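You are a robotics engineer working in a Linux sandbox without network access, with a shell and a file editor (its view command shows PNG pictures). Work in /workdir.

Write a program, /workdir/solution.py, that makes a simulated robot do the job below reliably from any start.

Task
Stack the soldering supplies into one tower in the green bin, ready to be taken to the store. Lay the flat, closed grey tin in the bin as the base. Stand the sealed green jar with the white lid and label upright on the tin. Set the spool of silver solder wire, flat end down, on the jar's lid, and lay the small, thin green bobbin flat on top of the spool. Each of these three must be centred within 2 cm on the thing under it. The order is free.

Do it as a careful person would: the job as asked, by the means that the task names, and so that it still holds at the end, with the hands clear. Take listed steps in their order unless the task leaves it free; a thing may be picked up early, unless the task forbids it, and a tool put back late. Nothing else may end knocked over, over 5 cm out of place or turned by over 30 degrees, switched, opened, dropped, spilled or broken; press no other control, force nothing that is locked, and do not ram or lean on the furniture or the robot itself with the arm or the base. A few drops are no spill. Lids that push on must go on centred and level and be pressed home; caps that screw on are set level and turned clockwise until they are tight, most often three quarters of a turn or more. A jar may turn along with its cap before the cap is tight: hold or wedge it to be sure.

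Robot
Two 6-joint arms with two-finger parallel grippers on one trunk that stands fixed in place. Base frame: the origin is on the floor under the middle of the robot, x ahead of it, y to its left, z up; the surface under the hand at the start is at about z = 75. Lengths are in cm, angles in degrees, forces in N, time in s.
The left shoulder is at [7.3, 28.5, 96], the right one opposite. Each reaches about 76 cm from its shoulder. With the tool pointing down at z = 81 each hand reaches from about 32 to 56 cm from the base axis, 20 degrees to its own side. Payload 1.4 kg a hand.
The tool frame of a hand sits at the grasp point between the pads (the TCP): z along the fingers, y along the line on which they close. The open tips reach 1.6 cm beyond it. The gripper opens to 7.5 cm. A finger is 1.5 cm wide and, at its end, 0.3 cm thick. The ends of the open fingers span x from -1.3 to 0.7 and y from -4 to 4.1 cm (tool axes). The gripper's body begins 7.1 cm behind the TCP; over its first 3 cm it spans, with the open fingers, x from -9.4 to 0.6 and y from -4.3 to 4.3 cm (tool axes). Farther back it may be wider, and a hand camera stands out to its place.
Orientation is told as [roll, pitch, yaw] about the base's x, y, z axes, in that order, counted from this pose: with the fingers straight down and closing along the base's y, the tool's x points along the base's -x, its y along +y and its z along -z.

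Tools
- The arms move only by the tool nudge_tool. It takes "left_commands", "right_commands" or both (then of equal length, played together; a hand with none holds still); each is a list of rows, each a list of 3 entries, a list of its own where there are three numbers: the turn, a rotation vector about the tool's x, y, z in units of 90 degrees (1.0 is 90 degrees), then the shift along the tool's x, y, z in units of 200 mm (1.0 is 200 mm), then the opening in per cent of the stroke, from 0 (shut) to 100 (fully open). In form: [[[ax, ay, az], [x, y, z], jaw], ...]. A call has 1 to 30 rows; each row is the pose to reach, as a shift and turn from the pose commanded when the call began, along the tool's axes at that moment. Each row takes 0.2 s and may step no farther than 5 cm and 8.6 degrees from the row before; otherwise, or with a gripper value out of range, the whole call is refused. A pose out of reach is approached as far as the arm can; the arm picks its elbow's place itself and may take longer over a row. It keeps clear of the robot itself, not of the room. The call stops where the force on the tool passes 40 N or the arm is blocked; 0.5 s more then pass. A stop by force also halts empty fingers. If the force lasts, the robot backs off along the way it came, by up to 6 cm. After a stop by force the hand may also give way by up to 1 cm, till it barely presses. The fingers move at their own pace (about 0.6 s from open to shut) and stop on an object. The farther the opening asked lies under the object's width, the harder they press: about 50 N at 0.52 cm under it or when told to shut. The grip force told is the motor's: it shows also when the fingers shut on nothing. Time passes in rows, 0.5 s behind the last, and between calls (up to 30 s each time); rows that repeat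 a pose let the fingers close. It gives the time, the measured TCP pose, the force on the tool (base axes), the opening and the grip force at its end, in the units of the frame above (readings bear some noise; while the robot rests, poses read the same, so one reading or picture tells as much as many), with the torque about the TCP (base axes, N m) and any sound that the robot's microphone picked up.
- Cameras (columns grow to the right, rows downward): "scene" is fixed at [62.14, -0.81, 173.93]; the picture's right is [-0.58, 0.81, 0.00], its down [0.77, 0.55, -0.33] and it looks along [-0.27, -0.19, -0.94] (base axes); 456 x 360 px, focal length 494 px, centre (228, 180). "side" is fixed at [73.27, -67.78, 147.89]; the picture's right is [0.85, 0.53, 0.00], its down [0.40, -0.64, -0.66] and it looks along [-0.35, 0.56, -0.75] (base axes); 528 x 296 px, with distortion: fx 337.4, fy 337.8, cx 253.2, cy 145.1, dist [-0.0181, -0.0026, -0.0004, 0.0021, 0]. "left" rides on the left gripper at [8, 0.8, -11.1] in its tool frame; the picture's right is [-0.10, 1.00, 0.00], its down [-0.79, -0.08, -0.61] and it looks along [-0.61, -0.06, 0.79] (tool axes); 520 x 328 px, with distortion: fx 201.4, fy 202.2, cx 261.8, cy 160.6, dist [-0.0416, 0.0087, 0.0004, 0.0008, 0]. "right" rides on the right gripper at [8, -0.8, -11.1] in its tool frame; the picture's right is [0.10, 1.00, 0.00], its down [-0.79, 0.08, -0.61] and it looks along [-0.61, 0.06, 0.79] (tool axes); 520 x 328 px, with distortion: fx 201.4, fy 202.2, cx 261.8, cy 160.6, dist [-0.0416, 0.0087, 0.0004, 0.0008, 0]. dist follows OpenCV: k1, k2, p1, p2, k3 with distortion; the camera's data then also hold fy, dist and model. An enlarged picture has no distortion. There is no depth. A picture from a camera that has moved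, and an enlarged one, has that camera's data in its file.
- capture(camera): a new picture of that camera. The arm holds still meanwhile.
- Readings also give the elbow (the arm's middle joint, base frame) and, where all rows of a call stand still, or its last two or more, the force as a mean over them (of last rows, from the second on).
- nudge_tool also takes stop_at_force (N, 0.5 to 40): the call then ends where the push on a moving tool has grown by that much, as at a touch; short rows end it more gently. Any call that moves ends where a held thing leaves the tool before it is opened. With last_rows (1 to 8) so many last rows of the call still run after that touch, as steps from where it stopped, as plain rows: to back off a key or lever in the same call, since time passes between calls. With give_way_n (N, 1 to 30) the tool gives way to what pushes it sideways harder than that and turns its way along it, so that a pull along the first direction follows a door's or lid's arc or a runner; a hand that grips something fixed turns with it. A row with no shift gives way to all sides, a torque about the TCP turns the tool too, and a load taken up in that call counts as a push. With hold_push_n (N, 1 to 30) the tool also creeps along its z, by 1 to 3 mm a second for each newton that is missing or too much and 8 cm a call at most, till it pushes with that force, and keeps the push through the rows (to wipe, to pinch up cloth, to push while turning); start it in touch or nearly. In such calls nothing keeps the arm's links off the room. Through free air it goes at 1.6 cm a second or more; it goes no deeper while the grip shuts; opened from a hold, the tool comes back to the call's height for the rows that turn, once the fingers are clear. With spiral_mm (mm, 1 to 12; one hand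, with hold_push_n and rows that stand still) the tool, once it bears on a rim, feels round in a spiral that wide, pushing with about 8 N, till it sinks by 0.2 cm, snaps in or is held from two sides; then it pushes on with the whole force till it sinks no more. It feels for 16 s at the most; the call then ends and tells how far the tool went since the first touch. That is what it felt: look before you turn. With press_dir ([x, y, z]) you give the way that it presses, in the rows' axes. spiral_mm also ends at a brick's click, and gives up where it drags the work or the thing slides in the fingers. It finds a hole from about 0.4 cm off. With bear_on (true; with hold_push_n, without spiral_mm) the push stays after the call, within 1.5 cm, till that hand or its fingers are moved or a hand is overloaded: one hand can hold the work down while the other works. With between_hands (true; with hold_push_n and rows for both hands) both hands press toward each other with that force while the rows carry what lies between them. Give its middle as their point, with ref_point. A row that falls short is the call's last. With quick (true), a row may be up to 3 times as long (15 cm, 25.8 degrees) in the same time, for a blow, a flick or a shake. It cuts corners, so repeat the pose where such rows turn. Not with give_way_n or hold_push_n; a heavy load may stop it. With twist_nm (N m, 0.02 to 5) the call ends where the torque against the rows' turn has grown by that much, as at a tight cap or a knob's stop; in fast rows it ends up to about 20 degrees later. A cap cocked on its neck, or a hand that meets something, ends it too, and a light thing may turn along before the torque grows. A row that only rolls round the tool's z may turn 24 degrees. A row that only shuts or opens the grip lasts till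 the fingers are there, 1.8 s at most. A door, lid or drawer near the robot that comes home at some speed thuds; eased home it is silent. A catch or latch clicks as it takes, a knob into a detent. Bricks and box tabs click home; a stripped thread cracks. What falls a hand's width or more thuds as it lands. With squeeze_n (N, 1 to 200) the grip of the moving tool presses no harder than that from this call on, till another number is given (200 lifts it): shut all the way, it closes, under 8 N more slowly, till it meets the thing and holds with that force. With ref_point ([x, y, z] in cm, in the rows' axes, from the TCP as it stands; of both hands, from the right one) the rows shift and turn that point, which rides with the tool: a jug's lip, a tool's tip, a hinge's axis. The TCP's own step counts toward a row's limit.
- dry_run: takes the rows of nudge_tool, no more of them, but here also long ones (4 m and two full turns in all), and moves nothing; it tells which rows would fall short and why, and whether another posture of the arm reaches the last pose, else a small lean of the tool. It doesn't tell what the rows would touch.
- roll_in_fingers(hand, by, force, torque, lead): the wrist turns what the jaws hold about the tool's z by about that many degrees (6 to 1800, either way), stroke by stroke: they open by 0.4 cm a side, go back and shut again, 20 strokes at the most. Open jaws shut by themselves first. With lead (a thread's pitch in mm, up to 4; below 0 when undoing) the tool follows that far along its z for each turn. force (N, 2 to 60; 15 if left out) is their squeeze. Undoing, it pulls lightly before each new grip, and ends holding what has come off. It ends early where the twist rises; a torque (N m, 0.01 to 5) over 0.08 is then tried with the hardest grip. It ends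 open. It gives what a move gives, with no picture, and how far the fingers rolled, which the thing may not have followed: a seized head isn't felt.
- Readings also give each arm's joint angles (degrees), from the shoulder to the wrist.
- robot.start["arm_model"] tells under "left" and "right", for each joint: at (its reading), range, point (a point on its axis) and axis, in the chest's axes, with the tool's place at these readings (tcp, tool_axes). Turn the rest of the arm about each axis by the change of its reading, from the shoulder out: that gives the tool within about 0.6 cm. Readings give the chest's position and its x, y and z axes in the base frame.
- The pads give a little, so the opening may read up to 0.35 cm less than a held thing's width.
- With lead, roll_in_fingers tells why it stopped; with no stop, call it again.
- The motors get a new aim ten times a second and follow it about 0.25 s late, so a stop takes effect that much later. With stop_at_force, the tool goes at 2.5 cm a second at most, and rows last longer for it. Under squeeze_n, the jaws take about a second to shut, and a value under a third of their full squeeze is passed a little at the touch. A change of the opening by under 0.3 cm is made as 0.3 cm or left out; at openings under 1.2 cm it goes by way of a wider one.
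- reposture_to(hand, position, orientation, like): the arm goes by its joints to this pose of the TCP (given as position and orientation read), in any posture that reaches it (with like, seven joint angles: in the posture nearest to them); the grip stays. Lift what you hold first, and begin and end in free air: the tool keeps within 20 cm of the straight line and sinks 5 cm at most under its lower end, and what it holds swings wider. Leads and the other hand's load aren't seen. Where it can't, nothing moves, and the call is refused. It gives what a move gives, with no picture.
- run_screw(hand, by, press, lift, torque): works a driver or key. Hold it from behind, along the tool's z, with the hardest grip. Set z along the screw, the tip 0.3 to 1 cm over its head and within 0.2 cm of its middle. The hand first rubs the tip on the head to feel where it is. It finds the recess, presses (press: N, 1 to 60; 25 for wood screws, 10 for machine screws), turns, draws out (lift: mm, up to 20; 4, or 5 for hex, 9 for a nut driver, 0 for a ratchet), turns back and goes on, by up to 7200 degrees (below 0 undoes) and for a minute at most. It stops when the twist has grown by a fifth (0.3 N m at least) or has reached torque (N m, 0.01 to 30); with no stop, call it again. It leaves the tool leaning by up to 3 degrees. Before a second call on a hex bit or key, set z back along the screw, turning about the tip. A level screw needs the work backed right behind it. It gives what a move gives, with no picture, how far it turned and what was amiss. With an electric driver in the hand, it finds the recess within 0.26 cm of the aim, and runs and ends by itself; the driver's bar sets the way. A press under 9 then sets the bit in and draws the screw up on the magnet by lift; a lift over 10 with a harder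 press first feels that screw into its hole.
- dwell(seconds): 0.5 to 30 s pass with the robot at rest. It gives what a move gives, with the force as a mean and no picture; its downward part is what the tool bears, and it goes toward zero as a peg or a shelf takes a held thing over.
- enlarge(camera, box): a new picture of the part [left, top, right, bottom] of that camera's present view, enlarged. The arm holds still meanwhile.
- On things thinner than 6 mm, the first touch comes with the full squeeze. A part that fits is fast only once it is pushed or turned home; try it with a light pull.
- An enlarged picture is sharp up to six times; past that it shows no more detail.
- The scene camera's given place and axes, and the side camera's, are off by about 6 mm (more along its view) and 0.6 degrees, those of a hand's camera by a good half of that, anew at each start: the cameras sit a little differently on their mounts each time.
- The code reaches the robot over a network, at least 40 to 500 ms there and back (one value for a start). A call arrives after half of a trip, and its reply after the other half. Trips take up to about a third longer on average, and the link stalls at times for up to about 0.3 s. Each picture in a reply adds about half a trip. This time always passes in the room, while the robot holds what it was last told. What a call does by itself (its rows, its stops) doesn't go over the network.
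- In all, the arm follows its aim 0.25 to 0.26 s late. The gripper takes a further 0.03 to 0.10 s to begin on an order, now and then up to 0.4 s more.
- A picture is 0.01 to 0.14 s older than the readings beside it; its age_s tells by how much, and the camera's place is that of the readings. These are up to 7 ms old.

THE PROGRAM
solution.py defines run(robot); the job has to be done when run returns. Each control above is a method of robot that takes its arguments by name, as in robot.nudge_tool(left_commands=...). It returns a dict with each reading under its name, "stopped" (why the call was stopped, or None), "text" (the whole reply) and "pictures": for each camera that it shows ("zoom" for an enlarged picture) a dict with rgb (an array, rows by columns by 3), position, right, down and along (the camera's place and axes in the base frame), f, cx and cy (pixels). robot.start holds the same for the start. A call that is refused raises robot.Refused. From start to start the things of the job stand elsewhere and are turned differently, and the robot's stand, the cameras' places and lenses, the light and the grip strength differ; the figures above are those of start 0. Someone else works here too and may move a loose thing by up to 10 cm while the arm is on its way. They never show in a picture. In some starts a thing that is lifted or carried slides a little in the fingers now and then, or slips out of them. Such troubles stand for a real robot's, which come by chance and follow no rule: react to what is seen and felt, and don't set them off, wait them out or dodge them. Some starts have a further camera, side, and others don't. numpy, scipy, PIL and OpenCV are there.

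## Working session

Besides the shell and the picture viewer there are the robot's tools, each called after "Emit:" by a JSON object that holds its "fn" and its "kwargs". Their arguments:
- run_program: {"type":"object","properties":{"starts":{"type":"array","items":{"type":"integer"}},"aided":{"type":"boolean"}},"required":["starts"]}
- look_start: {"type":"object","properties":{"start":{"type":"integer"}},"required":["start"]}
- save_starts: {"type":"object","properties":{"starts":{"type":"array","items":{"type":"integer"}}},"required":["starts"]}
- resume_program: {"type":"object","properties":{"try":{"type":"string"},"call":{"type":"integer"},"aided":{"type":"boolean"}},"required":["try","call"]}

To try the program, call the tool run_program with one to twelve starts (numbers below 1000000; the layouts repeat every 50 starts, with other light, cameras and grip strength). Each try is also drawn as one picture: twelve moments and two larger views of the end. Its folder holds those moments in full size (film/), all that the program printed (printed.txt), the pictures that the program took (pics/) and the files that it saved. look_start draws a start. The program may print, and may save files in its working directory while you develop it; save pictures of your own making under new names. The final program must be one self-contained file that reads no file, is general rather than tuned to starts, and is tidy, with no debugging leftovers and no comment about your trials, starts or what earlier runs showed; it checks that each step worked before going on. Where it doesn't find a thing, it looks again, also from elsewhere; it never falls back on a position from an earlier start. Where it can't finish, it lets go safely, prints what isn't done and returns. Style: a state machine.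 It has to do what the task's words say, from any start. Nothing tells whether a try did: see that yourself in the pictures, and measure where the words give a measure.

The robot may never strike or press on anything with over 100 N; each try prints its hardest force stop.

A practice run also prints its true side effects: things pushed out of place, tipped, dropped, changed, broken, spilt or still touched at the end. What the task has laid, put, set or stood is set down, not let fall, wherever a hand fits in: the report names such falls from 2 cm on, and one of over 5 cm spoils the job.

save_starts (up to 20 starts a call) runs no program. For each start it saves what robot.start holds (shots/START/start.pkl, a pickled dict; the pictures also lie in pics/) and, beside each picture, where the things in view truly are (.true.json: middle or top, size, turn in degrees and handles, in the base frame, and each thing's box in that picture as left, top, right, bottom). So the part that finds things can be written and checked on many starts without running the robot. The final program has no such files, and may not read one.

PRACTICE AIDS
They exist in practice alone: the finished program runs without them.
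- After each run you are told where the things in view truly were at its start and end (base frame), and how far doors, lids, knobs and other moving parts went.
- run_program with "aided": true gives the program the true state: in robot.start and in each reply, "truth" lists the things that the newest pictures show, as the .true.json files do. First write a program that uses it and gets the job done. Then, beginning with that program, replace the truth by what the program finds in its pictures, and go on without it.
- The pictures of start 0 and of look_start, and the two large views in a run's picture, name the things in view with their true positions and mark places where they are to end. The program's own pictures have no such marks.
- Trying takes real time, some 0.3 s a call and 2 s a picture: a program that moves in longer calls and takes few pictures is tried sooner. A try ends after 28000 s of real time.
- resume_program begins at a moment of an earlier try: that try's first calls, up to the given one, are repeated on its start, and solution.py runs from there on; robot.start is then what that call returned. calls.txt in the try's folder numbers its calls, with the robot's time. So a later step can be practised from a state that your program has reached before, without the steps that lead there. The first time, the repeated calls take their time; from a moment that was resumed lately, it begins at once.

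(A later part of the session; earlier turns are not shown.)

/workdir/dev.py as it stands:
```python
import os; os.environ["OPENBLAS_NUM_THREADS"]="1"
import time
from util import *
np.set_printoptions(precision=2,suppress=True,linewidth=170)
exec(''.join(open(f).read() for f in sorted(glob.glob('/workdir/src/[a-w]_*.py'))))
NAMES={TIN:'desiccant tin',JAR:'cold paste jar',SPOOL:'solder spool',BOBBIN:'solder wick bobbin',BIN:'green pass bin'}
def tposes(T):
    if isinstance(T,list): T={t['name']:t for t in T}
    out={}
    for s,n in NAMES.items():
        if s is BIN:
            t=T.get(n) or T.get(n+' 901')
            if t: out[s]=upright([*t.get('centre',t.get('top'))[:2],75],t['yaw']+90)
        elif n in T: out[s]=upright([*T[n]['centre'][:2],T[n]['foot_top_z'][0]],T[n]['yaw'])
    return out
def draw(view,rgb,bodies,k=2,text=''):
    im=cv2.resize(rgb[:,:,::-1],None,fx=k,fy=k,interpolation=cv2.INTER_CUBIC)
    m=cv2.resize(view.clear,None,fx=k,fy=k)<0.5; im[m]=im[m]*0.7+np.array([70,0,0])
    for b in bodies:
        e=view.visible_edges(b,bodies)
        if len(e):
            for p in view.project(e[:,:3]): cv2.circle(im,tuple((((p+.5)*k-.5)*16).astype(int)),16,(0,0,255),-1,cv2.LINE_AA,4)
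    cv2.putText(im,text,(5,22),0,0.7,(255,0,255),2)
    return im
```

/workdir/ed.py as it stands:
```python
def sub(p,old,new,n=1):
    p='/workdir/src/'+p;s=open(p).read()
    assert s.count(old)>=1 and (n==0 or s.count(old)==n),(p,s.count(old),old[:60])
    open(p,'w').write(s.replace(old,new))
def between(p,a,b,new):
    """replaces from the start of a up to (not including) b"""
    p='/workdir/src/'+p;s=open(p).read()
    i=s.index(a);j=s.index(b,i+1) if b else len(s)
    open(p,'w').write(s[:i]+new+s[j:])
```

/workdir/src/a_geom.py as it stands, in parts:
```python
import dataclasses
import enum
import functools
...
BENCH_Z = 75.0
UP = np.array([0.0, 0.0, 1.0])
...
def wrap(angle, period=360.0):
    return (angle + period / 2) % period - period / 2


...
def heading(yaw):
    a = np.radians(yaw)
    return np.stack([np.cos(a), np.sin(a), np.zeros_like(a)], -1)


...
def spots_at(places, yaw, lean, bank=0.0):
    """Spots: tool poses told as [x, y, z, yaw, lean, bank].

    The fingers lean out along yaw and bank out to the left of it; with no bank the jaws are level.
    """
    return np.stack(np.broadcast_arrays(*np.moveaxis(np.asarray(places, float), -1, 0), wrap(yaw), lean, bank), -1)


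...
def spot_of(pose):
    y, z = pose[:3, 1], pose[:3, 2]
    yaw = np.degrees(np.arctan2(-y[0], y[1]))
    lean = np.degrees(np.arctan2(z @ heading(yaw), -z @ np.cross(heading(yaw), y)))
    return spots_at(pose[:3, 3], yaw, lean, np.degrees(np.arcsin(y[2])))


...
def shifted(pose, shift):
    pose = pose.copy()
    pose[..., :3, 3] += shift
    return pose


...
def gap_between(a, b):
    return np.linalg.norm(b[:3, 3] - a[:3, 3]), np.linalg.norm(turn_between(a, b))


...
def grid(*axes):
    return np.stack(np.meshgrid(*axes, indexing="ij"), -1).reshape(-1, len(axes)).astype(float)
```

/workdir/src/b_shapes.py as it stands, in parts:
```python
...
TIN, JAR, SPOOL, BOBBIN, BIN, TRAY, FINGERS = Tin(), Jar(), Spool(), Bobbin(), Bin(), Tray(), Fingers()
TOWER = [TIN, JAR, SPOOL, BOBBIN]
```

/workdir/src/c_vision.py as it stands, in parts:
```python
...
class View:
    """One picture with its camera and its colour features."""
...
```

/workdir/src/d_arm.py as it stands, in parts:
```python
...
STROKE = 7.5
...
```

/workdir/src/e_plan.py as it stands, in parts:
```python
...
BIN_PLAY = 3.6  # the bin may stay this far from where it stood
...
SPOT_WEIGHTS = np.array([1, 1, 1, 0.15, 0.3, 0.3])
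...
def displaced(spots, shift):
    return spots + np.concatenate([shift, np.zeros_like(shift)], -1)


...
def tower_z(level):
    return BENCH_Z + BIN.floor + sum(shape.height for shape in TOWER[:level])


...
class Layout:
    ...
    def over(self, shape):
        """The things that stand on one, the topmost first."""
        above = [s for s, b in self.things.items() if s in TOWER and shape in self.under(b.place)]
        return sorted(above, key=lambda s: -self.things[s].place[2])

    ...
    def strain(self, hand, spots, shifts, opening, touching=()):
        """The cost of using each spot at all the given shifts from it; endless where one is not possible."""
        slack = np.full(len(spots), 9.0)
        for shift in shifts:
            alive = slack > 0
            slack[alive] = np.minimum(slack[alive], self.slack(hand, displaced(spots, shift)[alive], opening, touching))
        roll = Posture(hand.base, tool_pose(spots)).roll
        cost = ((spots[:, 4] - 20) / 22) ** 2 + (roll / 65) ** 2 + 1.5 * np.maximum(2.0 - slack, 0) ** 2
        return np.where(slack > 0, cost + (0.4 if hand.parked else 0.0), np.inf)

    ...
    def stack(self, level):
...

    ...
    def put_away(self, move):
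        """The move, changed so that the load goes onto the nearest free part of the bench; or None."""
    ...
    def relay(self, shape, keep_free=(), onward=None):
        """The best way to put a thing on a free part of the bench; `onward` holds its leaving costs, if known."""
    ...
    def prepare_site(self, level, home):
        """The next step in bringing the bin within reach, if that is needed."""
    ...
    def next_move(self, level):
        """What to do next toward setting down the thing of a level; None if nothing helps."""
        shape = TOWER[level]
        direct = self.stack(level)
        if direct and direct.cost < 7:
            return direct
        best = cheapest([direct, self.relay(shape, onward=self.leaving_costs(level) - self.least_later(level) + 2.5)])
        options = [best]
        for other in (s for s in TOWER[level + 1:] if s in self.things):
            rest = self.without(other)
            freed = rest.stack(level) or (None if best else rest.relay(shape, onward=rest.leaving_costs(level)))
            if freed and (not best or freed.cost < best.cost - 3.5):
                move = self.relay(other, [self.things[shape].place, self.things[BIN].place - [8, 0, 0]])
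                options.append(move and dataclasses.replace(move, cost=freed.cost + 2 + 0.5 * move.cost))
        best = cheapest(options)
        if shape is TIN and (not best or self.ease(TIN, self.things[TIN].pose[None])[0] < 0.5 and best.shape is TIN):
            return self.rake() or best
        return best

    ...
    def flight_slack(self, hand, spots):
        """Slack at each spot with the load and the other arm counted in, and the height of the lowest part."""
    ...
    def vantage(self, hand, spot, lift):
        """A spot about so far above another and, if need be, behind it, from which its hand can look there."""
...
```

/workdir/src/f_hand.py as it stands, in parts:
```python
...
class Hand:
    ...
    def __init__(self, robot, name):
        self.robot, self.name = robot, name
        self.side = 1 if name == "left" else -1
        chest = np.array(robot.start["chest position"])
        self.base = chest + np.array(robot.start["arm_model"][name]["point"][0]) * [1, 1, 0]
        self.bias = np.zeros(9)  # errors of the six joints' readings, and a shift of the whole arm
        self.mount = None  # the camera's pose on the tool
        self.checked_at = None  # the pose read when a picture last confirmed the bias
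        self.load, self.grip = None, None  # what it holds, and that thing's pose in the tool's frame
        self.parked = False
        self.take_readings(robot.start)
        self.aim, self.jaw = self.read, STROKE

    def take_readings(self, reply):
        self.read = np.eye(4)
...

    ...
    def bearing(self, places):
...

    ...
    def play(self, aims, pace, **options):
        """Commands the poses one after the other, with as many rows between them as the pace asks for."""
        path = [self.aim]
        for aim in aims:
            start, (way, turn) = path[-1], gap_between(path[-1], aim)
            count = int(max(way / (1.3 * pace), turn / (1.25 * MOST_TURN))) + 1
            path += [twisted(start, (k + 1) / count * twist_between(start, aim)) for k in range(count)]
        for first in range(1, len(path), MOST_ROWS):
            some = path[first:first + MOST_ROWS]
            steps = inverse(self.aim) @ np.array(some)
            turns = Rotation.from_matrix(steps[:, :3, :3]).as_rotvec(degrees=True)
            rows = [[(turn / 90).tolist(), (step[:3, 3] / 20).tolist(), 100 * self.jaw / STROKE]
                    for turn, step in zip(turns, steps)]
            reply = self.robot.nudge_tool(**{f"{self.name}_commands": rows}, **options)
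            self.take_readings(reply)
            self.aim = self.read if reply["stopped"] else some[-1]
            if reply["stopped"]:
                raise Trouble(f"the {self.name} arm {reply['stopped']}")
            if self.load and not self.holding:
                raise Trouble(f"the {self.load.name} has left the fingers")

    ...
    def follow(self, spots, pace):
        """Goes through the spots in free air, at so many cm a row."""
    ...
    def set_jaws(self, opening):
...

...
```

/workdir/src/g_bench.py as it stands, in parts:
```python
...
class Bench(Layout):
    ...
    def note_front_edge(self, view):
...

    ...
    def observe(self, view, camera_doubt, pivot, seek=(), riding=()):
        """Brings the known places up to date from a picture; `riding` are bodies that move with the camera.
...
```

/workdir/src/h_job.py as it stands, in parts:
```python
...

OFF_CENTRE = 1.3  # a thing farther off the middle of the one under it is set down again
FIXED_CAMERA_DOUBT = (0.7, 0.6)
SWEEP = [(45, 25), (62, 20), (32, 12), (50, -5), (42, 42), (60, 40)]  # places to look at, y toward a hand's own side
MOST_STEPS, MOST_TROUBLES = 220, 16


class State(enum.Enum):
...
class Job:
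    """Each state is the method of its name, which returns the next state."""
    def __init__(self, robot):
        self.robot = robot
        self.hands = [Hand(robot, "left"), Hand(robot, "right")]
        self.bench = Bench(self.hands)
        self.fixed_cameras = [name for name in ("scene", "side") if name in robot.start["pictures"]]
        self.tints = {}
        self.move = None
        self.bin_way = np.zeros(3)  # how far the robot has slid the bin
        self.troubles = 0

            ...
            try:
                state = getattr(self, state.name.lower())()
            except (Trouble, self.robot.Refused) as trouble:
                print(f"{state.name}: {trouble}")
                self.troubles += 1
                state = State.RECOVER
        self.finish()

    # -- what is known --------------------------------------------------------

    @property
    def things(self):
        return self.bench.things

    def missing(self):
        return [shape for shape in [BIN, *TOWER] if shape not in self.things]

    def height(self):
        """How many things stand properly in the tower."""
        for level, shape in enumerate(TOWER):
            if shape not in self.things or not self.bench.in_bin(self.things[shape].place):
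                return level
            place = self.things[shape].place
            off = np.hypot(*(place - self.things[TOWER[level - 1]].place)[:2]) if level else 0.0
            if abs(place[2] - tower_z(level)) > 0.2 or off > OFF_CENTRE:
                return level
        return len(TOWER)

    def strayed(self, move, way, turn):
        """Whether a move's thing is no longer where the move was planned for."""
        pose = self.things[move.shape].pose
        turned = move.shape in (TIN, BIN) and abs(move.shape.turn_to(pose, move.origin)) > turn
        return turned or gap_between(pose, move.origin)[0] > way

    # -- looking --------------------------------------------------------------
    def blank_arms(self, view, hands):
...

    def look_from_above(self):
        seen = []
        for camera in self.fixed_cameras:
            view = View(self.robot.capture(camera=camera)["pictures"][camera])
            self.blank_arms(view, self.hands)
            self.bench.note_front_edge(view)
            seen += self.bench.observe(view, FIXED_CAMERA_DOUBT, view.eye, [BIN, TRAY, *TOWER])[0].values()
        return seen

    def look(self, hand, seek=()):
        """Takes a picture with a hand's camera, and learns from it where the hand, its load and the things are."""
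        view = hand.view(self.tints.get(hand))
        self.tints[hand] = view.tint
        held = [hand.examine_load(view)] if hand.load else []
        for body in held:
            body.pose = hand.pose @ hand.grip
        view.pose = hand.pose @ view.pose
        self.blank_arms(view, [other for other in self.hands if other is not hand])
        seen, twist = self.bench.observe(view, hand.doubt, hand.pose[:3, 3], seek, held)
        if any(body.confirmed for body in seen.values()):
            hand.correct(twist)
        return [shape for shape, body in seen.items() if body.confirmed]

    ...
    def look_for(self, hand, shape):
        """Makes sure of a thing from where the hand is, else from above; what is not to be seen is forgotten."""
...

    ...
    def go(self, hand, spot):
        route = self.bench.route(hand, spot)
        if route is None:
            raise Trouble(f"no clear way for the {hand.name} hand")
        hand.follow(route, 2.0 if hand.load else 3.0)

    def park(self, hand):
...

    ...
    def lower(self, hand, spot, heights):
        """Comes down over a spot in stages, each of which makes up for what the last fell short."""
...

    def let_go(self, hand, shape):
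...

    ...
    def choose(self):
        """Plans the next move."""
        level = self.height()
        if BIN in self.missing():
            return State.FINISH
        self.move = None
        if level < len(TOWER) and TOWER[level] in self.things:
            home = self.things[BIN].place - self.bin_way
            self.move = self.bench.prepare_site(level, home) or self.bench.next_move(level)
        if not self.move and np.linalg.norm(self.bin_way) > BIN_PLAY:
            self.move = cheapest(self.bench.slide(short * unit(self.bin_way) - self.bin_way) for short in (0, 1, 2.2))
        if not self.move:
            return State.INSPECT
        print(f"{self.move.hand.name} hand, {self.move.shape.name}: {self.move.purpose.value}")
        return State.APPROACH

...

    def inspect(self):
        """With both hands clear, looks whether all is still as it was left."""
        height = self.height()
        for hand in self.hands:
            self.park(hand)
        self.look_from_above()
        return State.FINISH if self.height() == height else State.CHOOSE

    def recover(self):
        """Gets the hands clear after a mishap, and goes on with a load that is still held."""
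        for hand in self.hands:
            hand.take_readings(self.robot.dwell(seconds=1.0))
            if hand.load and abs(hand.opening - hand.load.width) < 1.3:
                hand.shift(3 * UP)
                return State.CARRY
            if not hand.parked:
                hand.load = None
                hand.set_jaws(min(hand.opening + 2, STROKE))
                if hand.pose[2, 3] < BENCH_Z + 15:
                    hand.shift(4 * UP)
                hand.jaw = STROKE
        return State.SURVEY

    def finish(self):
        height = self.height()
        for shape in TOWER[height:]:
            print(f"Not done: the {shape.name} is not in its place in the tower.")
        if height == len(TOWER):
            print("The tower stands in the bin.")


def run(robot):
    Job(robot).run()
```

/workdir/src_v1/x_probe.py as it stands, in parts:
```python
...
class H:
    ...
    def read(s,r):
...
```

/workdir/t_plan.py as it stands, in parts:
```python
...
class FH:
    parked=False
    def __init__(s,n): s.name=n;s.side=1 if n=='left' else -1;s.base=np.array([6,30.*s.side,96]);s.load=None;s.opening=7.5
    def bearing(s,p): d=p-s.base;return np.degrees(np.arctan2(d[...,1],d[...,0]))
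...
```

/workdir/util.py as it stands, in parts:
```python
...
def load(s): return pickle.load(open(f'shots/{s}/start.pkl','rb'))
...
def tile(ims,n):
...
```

View /workdir/pics/a.png

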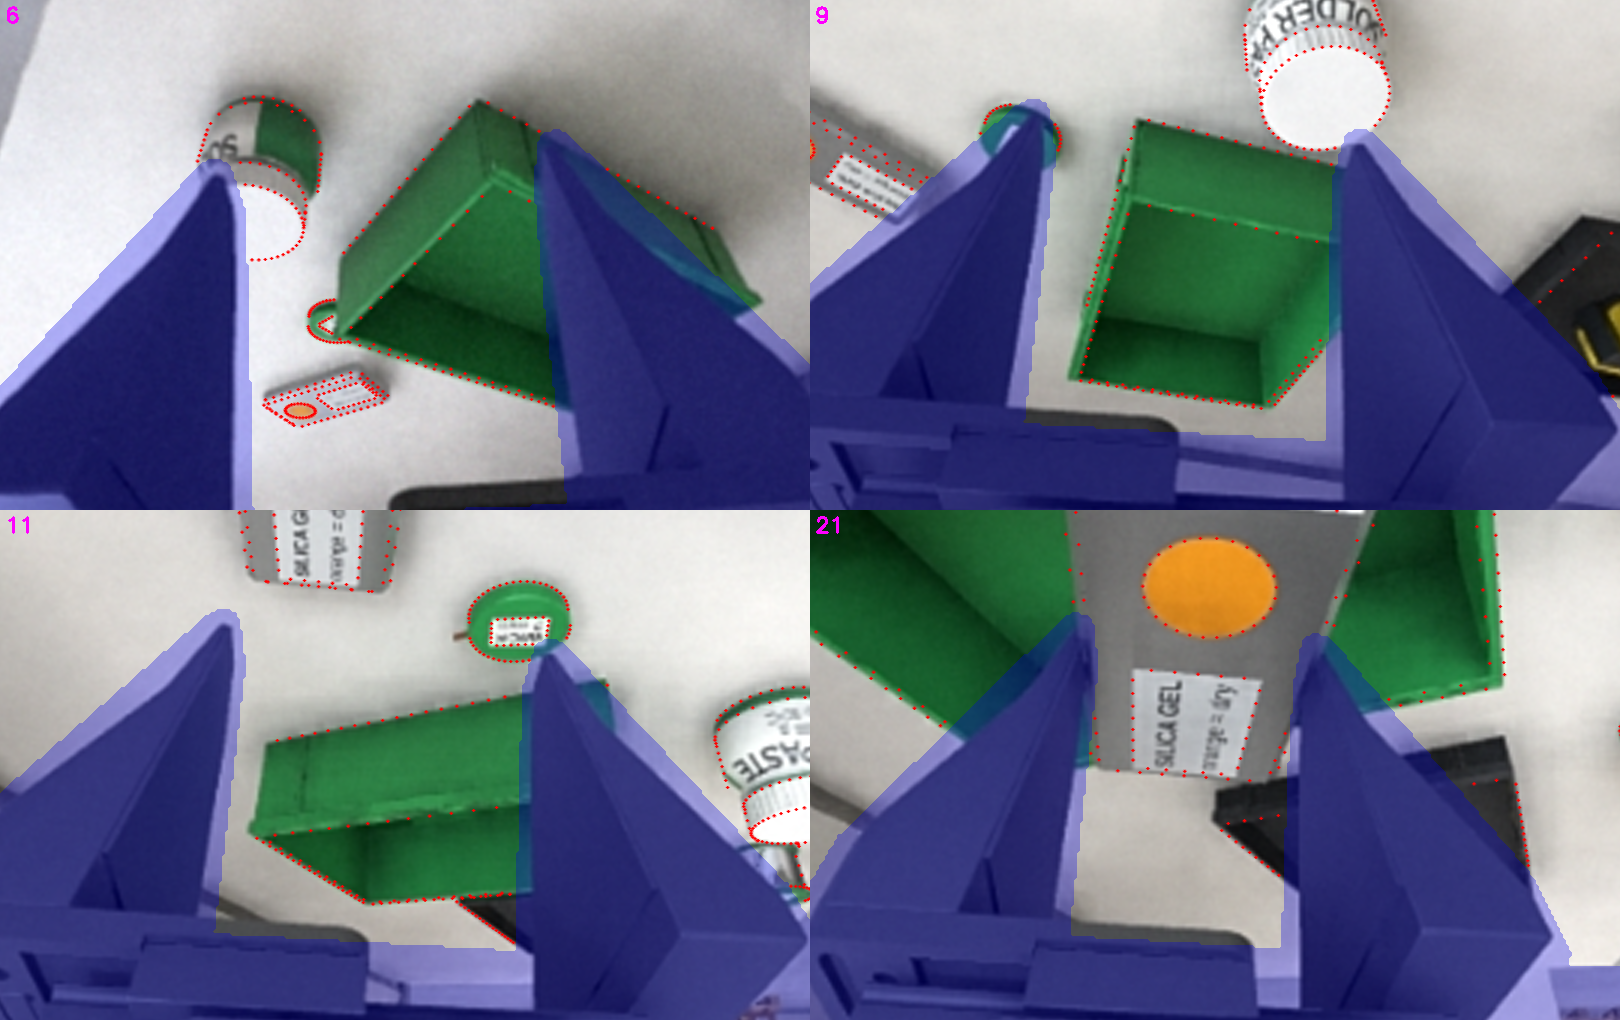

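```bash
cd /workdir && python3 - <<'E'
from ed import *
sub('a_geom.py','import dataclasses\n','''"""Stacks the tin, the jar, the spool and the bobbin into one tower in the green bin.

The things are found by fitting their known shapes to the pictures, which also tell where the hands truly are.
A planner picks each move from the layout as last seen, and a state machine carries it out and checks it.
"""
import contextlib
import dataclasses
''')
sub('f_hand.py','''        self.parked = False
        self.take_readings(robot.start)''','''        self.parked = False
        self.bad_spots = []  # where it has met with trouble
        self.take_readings(robot.start)''')
sub('e_plan.py','''        return np.where(slack > 0, cost + (0.4''','''        for spot in hand.bad_spots:
            cost += 5 * np.exp(-((wrap(spots - spot) * SPOT_WEIGHTS) ** 2).sum(1) / 25)
        return np.where(slack > 0, cost + (0.4''')
sub('e_plan.py','''        shape = TOWER[level]
        direct = self.stack(level)
''','''        shape = TOWER[level]
        clutter = [s for below in TOWER[:level + 1] for s in self.over(below) if s in TOWER[level + 1:]]
        if clutter:
            return self.relay(clutter[0])
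        direct = self.stack(level)
''')
s=open('src/e_plan.py').read()
s+='''
    def way_out(self, hand):
        """A spot near a hand, mostly above it, at which it has more room."""
        spot = spot_of(hand.pose)
        lift, back = grid([-1.5, 0.1, 2, 4], [0, 3]).T
        spots = displaced(spot, lift[:, None] * UP - back[:, None] * heading(hand.bearing(spot[:3])))
        slack, lowest = self.flight_slack(hand, spots)
        return spots[(np.minimum(slack, 3) - 0.1 * abs(lift - 2) - 0.4 * back).argmax()]
'''
open('src/e_plan.py','w').write(s)
sub('h_job.py','''OFF_CENTRE = 1.3  # a thing farther off the middle of the one under it is set down again
''','''OFF_CENTRE, OFF_CENTRE_LADEN = 1.2, 1.7  # a thing farther off the middle of the one under it is set down again
''')
sub('h_job.py','MOST_STEPS, MOST_TROUBLES = 220, 16\n','MOST_ATTEMPTS, WINDING_UP = 50, 10  # moves and mishaps allowed for the job, and then for leaving it in order\n')
between('h_job.py','        self.move = None\n        self.bin_way','    # -- what is known','''        self.move, self.level = None, 0
        self.bin_way = np.zeros(3)  # how far the robot has slid the bin
        self.attempts, self.mishaps_of_move = 0, 0

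    def run(self):
        state = State.SURVEY
        while state is not State.FINISH and self.attempts < MOST_ATTEMPTS + WINDING_UP:
            try:
                state = getattr(self, state.name.lower())()
            except (Trouble, self.robot.Refused) as trouble:
                print(f"{state.name}: {trouble}")
                self.attempts += 1
                self.mishaps_of_move += 1
                state = State.RECOVER
        self.finish()

''')
sub('h_job.py','''            if abs(place[2] - tower_z(level)) > 0.2 or off > OFF_CENTRE:
''','''            if abs(place[2] - tower_z(level)) > 0.2 or off > (OFF_CENTRE_LADEN if self.bench.over(shape) else OFF_CENTRE):
''')
sub('h_job.py','''        return turned or gap_between(pose, move.origin)[0] > way
''','''        return turned or gap_between(pose, move.origin)[0] > way or self.height() != self.level
''')
between('h_job.py','    def look_from_above(self):','    def look(self','''    def look_from_above(self):
        """Looks with the fixed cameras, which only overrule a hand's camera where a thing has clearly moved."""
        exact = {shape: body for shape, body in self.things.items() if body.doubt < 0.4}
        confirmed = []
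        for camera in self.fixed_cameras:
            view = View(self.robot.capture(camera=camera)["pictures"][camera])
            self.blank_arms(view, self.hands)
            self.bench.note_front_edge(view)
            seen, _ = self.bench.observe(view, FIXED_CAMERA_DOUBT, view.eye, [BIN, TRAY, *TOWER])
            confirmed += [shape for shape, body in seen.items() if body.confirmed]
        for shape, body in exact.items():
            if gap_between(body.pose, self.things[shape].pose)[0] < 2.0:
                self.things[shape] = body
        return confirmed

''')
sub('h_job.py','''        if route is None:
''','''        if route is None:
            hand.bad_spots.append(spot)
''')
between('h_job.py','        """Plans the next move."""','            home = self.things','''        """Plans the next move."""
        if BIN in self.missing():
            return State.FINISH
        self.attempts += 1
        self.move, self.level, self.mishaps_of_move = None, self.height(), 0
        if self.attempts < MOST_ATTEMPTS and self.level < len(TOWER) and TOWER[self.level] in self.things:
''')
sub('h_job.py','prepare_site(level, home) or self.bench.next_move(level)','prepare_site(self.level, home) or self.bench.next_move(self.level)')
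between('h_job.py','    def inspect(self):','def run(robot)','''    def inspect(self):
        """With both hands clear, looks whether the tower is still as it was left."""
        for hand in self.hands:
            self.park(hand)
        top = TOWER[self.level - 1]
        if top not in self.look_from_above() and self.level:
            place = self.things[top].place
            hand = min(self.hands, key=lambda hand: np.linalg.norm(place - hand.base))
            self.go(hand, self.bench.vantage(hand, spots_at(place, hand.bearing(place), 20), top.height + 7))
            self.look_for(hand, top)
        return State.FINISH if self.height() == self.level else State.CHOOSE

    def recover(self):
        """Gets the hands clear after a mishap; a load that is still held goes on, or else onto the bench."""
        readings = self.robot.dwell(seconds=1.5)
        for hand in (hand for hand in self.hands if not hand.parked):
            hand.take_readings(readings)
            if not hand.holding:
                hand.load = None
                hand.set_jaws(min(hand.opening + 2, STROKE))
            hand.follow(self.bench.way_out(hand), 1.0)
            if not hand.load:
                hand.set_jaws(STROKE)
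            self.look(hand, [shape for shape in TOWER if shape is not hand.load])
            if hand.load:
                if self.mishaps_of_move > 1 or self.attempts >= MOST_ATTEMPTS:
                    self.move = self.bench.put_away(self.move) or self.move
                return State.CARRY
        return State.SURVEY

    def finish(self):
        """Leaves the hands empty and clear, and tells what is not done."""
        for hand in self.hands:
            if hand.holding:
                with contextlib.suppress(Trouble, self.robot.Refused):
                    hand.play([shifted(hand.aim, (BENCH_Z - hand.aim[2, 3]) * UP)], 0.4, stop_at_force=8)
            with contextlib.suppress(Trouble, self.robot.Refused):
                if hand.load:
                    self.let_go(hand, hand.load)
                self.park(hand)
        for shape in self.missing():
            print(f"Not found: the {shape.name}.")
        for shape in TOWER[self.height():]:
            print(f"Not done: the {shape.name} is not in its place in the tower.")
        if np.linalg.norm(self.bin_way) > BIN_PLAY:
            print("Not done: the bin is not back in its place.")
        if self.height() == len(TOWER):
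            print("The tower stands in the bin.")


''')
sub('f_hand.py','''            if reply["stopped"]:
                raise''','''            if reply["stopped"]:
                self.bad_spots.append(spot_of(self.pose))
                raise''')
E
sed -i 's/    parked=False$/    parked=False;bad_spots=[]/' t_plan.py
python3 t_obs.py; python3 replay.py 10 | tail -2; ./build.sh
```

```text
1 25.0 {'spool': None, 'tray': 5.2}
3 25.75 {'bin': None, 'tray': 3.4}
4 24.75 {'tray': 3.5}
5 25.25 {'tray': 4.2}
12 20.5 {'tray': None}
13 28.75 {'tray': 3.3}
14 25.0 {'tray': None}
15 25.0 {'tray': None}
18 19.25 {'tray': None}
25 20.75 {'tray': 4.0}
26 24.75 {'spool': None, 'tray': 2.6}
28 20.0 {'spool': None}
29 25.25 {'tray': None}
30 25.75 {'tray': None}
32 25.25 {'tray': None}
37 29.75 {'spool': 2.9, 'bin': None, 'tray': 5.3}
39 29.75 {'tray': 3.3}
44 25.5 {'tray': None}
46 25.25 {'tin': None, 'tray': None}
47 24.0 {'tray': 3.0}
[0.9 1.9] 38.03274989128113
  #54 r to(1) [ 53.  -14.4  89.9  18.3  20.    0. ] err [ 0.9  0.1 -9.4] 9.8 lead [-0.   0.1 -0.4] [-0.4  0.5 -0.2]
END (55, 'capture')
1991 solution.py
```

```bash
cd /workdir && cat > t_one.py <<'E'
from dev import *
import sys
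class R: pass
ims=[]
for s in map(int,sys.argv[1:]):
    r=R();r.start=load(s);r.capture=lambda camera:r.start
    j=Job(r);o=j.bench.observe
    def ob(view,*a):
        seen,t=o(view,*a);print(s,{k.name:(round(b.match,2),round(b.shown,2)) for k,b in seen.items()})
        ims.append(cv2.copyMakeBorder(im:=draw(view,(view.rgb*190).clip(0,255).astype(np.uint8),list(seen.values()),1.5),0,540-im.shape[0],0,792-im.shape[1],0));return seen,t
    j.bench.observe=ob;j.look_from_above()
cv2.imwrite('pics/a.png',tile(ims,2))
E
python3 t_one.py 0 3 37 | sed 's/np.float64//g'
```

```text
0 {'bin': ((0.9), (1.0)), 'tin': ((0.82), (1.0)), 'jar': ((0.85), (1.0)), 'spool': ((0.81), (1.0)), 'bobbin': ((0.96), (1.0))}
0 {'bin': ((0.63), (1.0)), 'tin': ((0.87), (1.0)), 'jar': ((0.76), (1.0)), 'bobbin': ((0.95), (1.0)), 'spool': ((0.79), (1.0)), 'tray': ((1.0), (1.0))}
3 {'tray': ((0.96), (1.0)), 'tin': ((0.91), (1.0)), 'jar': ((0.73), (1.0)), 'spool': ((0.66), (0.66)), 'bobbin': ((0.95), (1.0))}
3 {'tin': ((0.91), (1.0)), 'spool': ((0.71), (1.0)), 'bobbin': ((0.97), (1.0)), 'jar': ((0.83), (1.0)), 'tray': ((0.72), (0.26))}
37 {'tray': ((0.94), (0.91)), 'tin': ((0.98), (1.0)), 'jar': ((0.84), (1.0)), 'spool': ((0.7), (0.86)), 'bobbin': ((0.94), (1.0))}
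37 {'tin': ((0.91), (1.0)), 'bobbin': ((0.94), (1.0)), 'spool': ((0.73), (1.0)), 'jar': ((0.7), (1.0)), 'tray': ((1.0), (1.0))}
```

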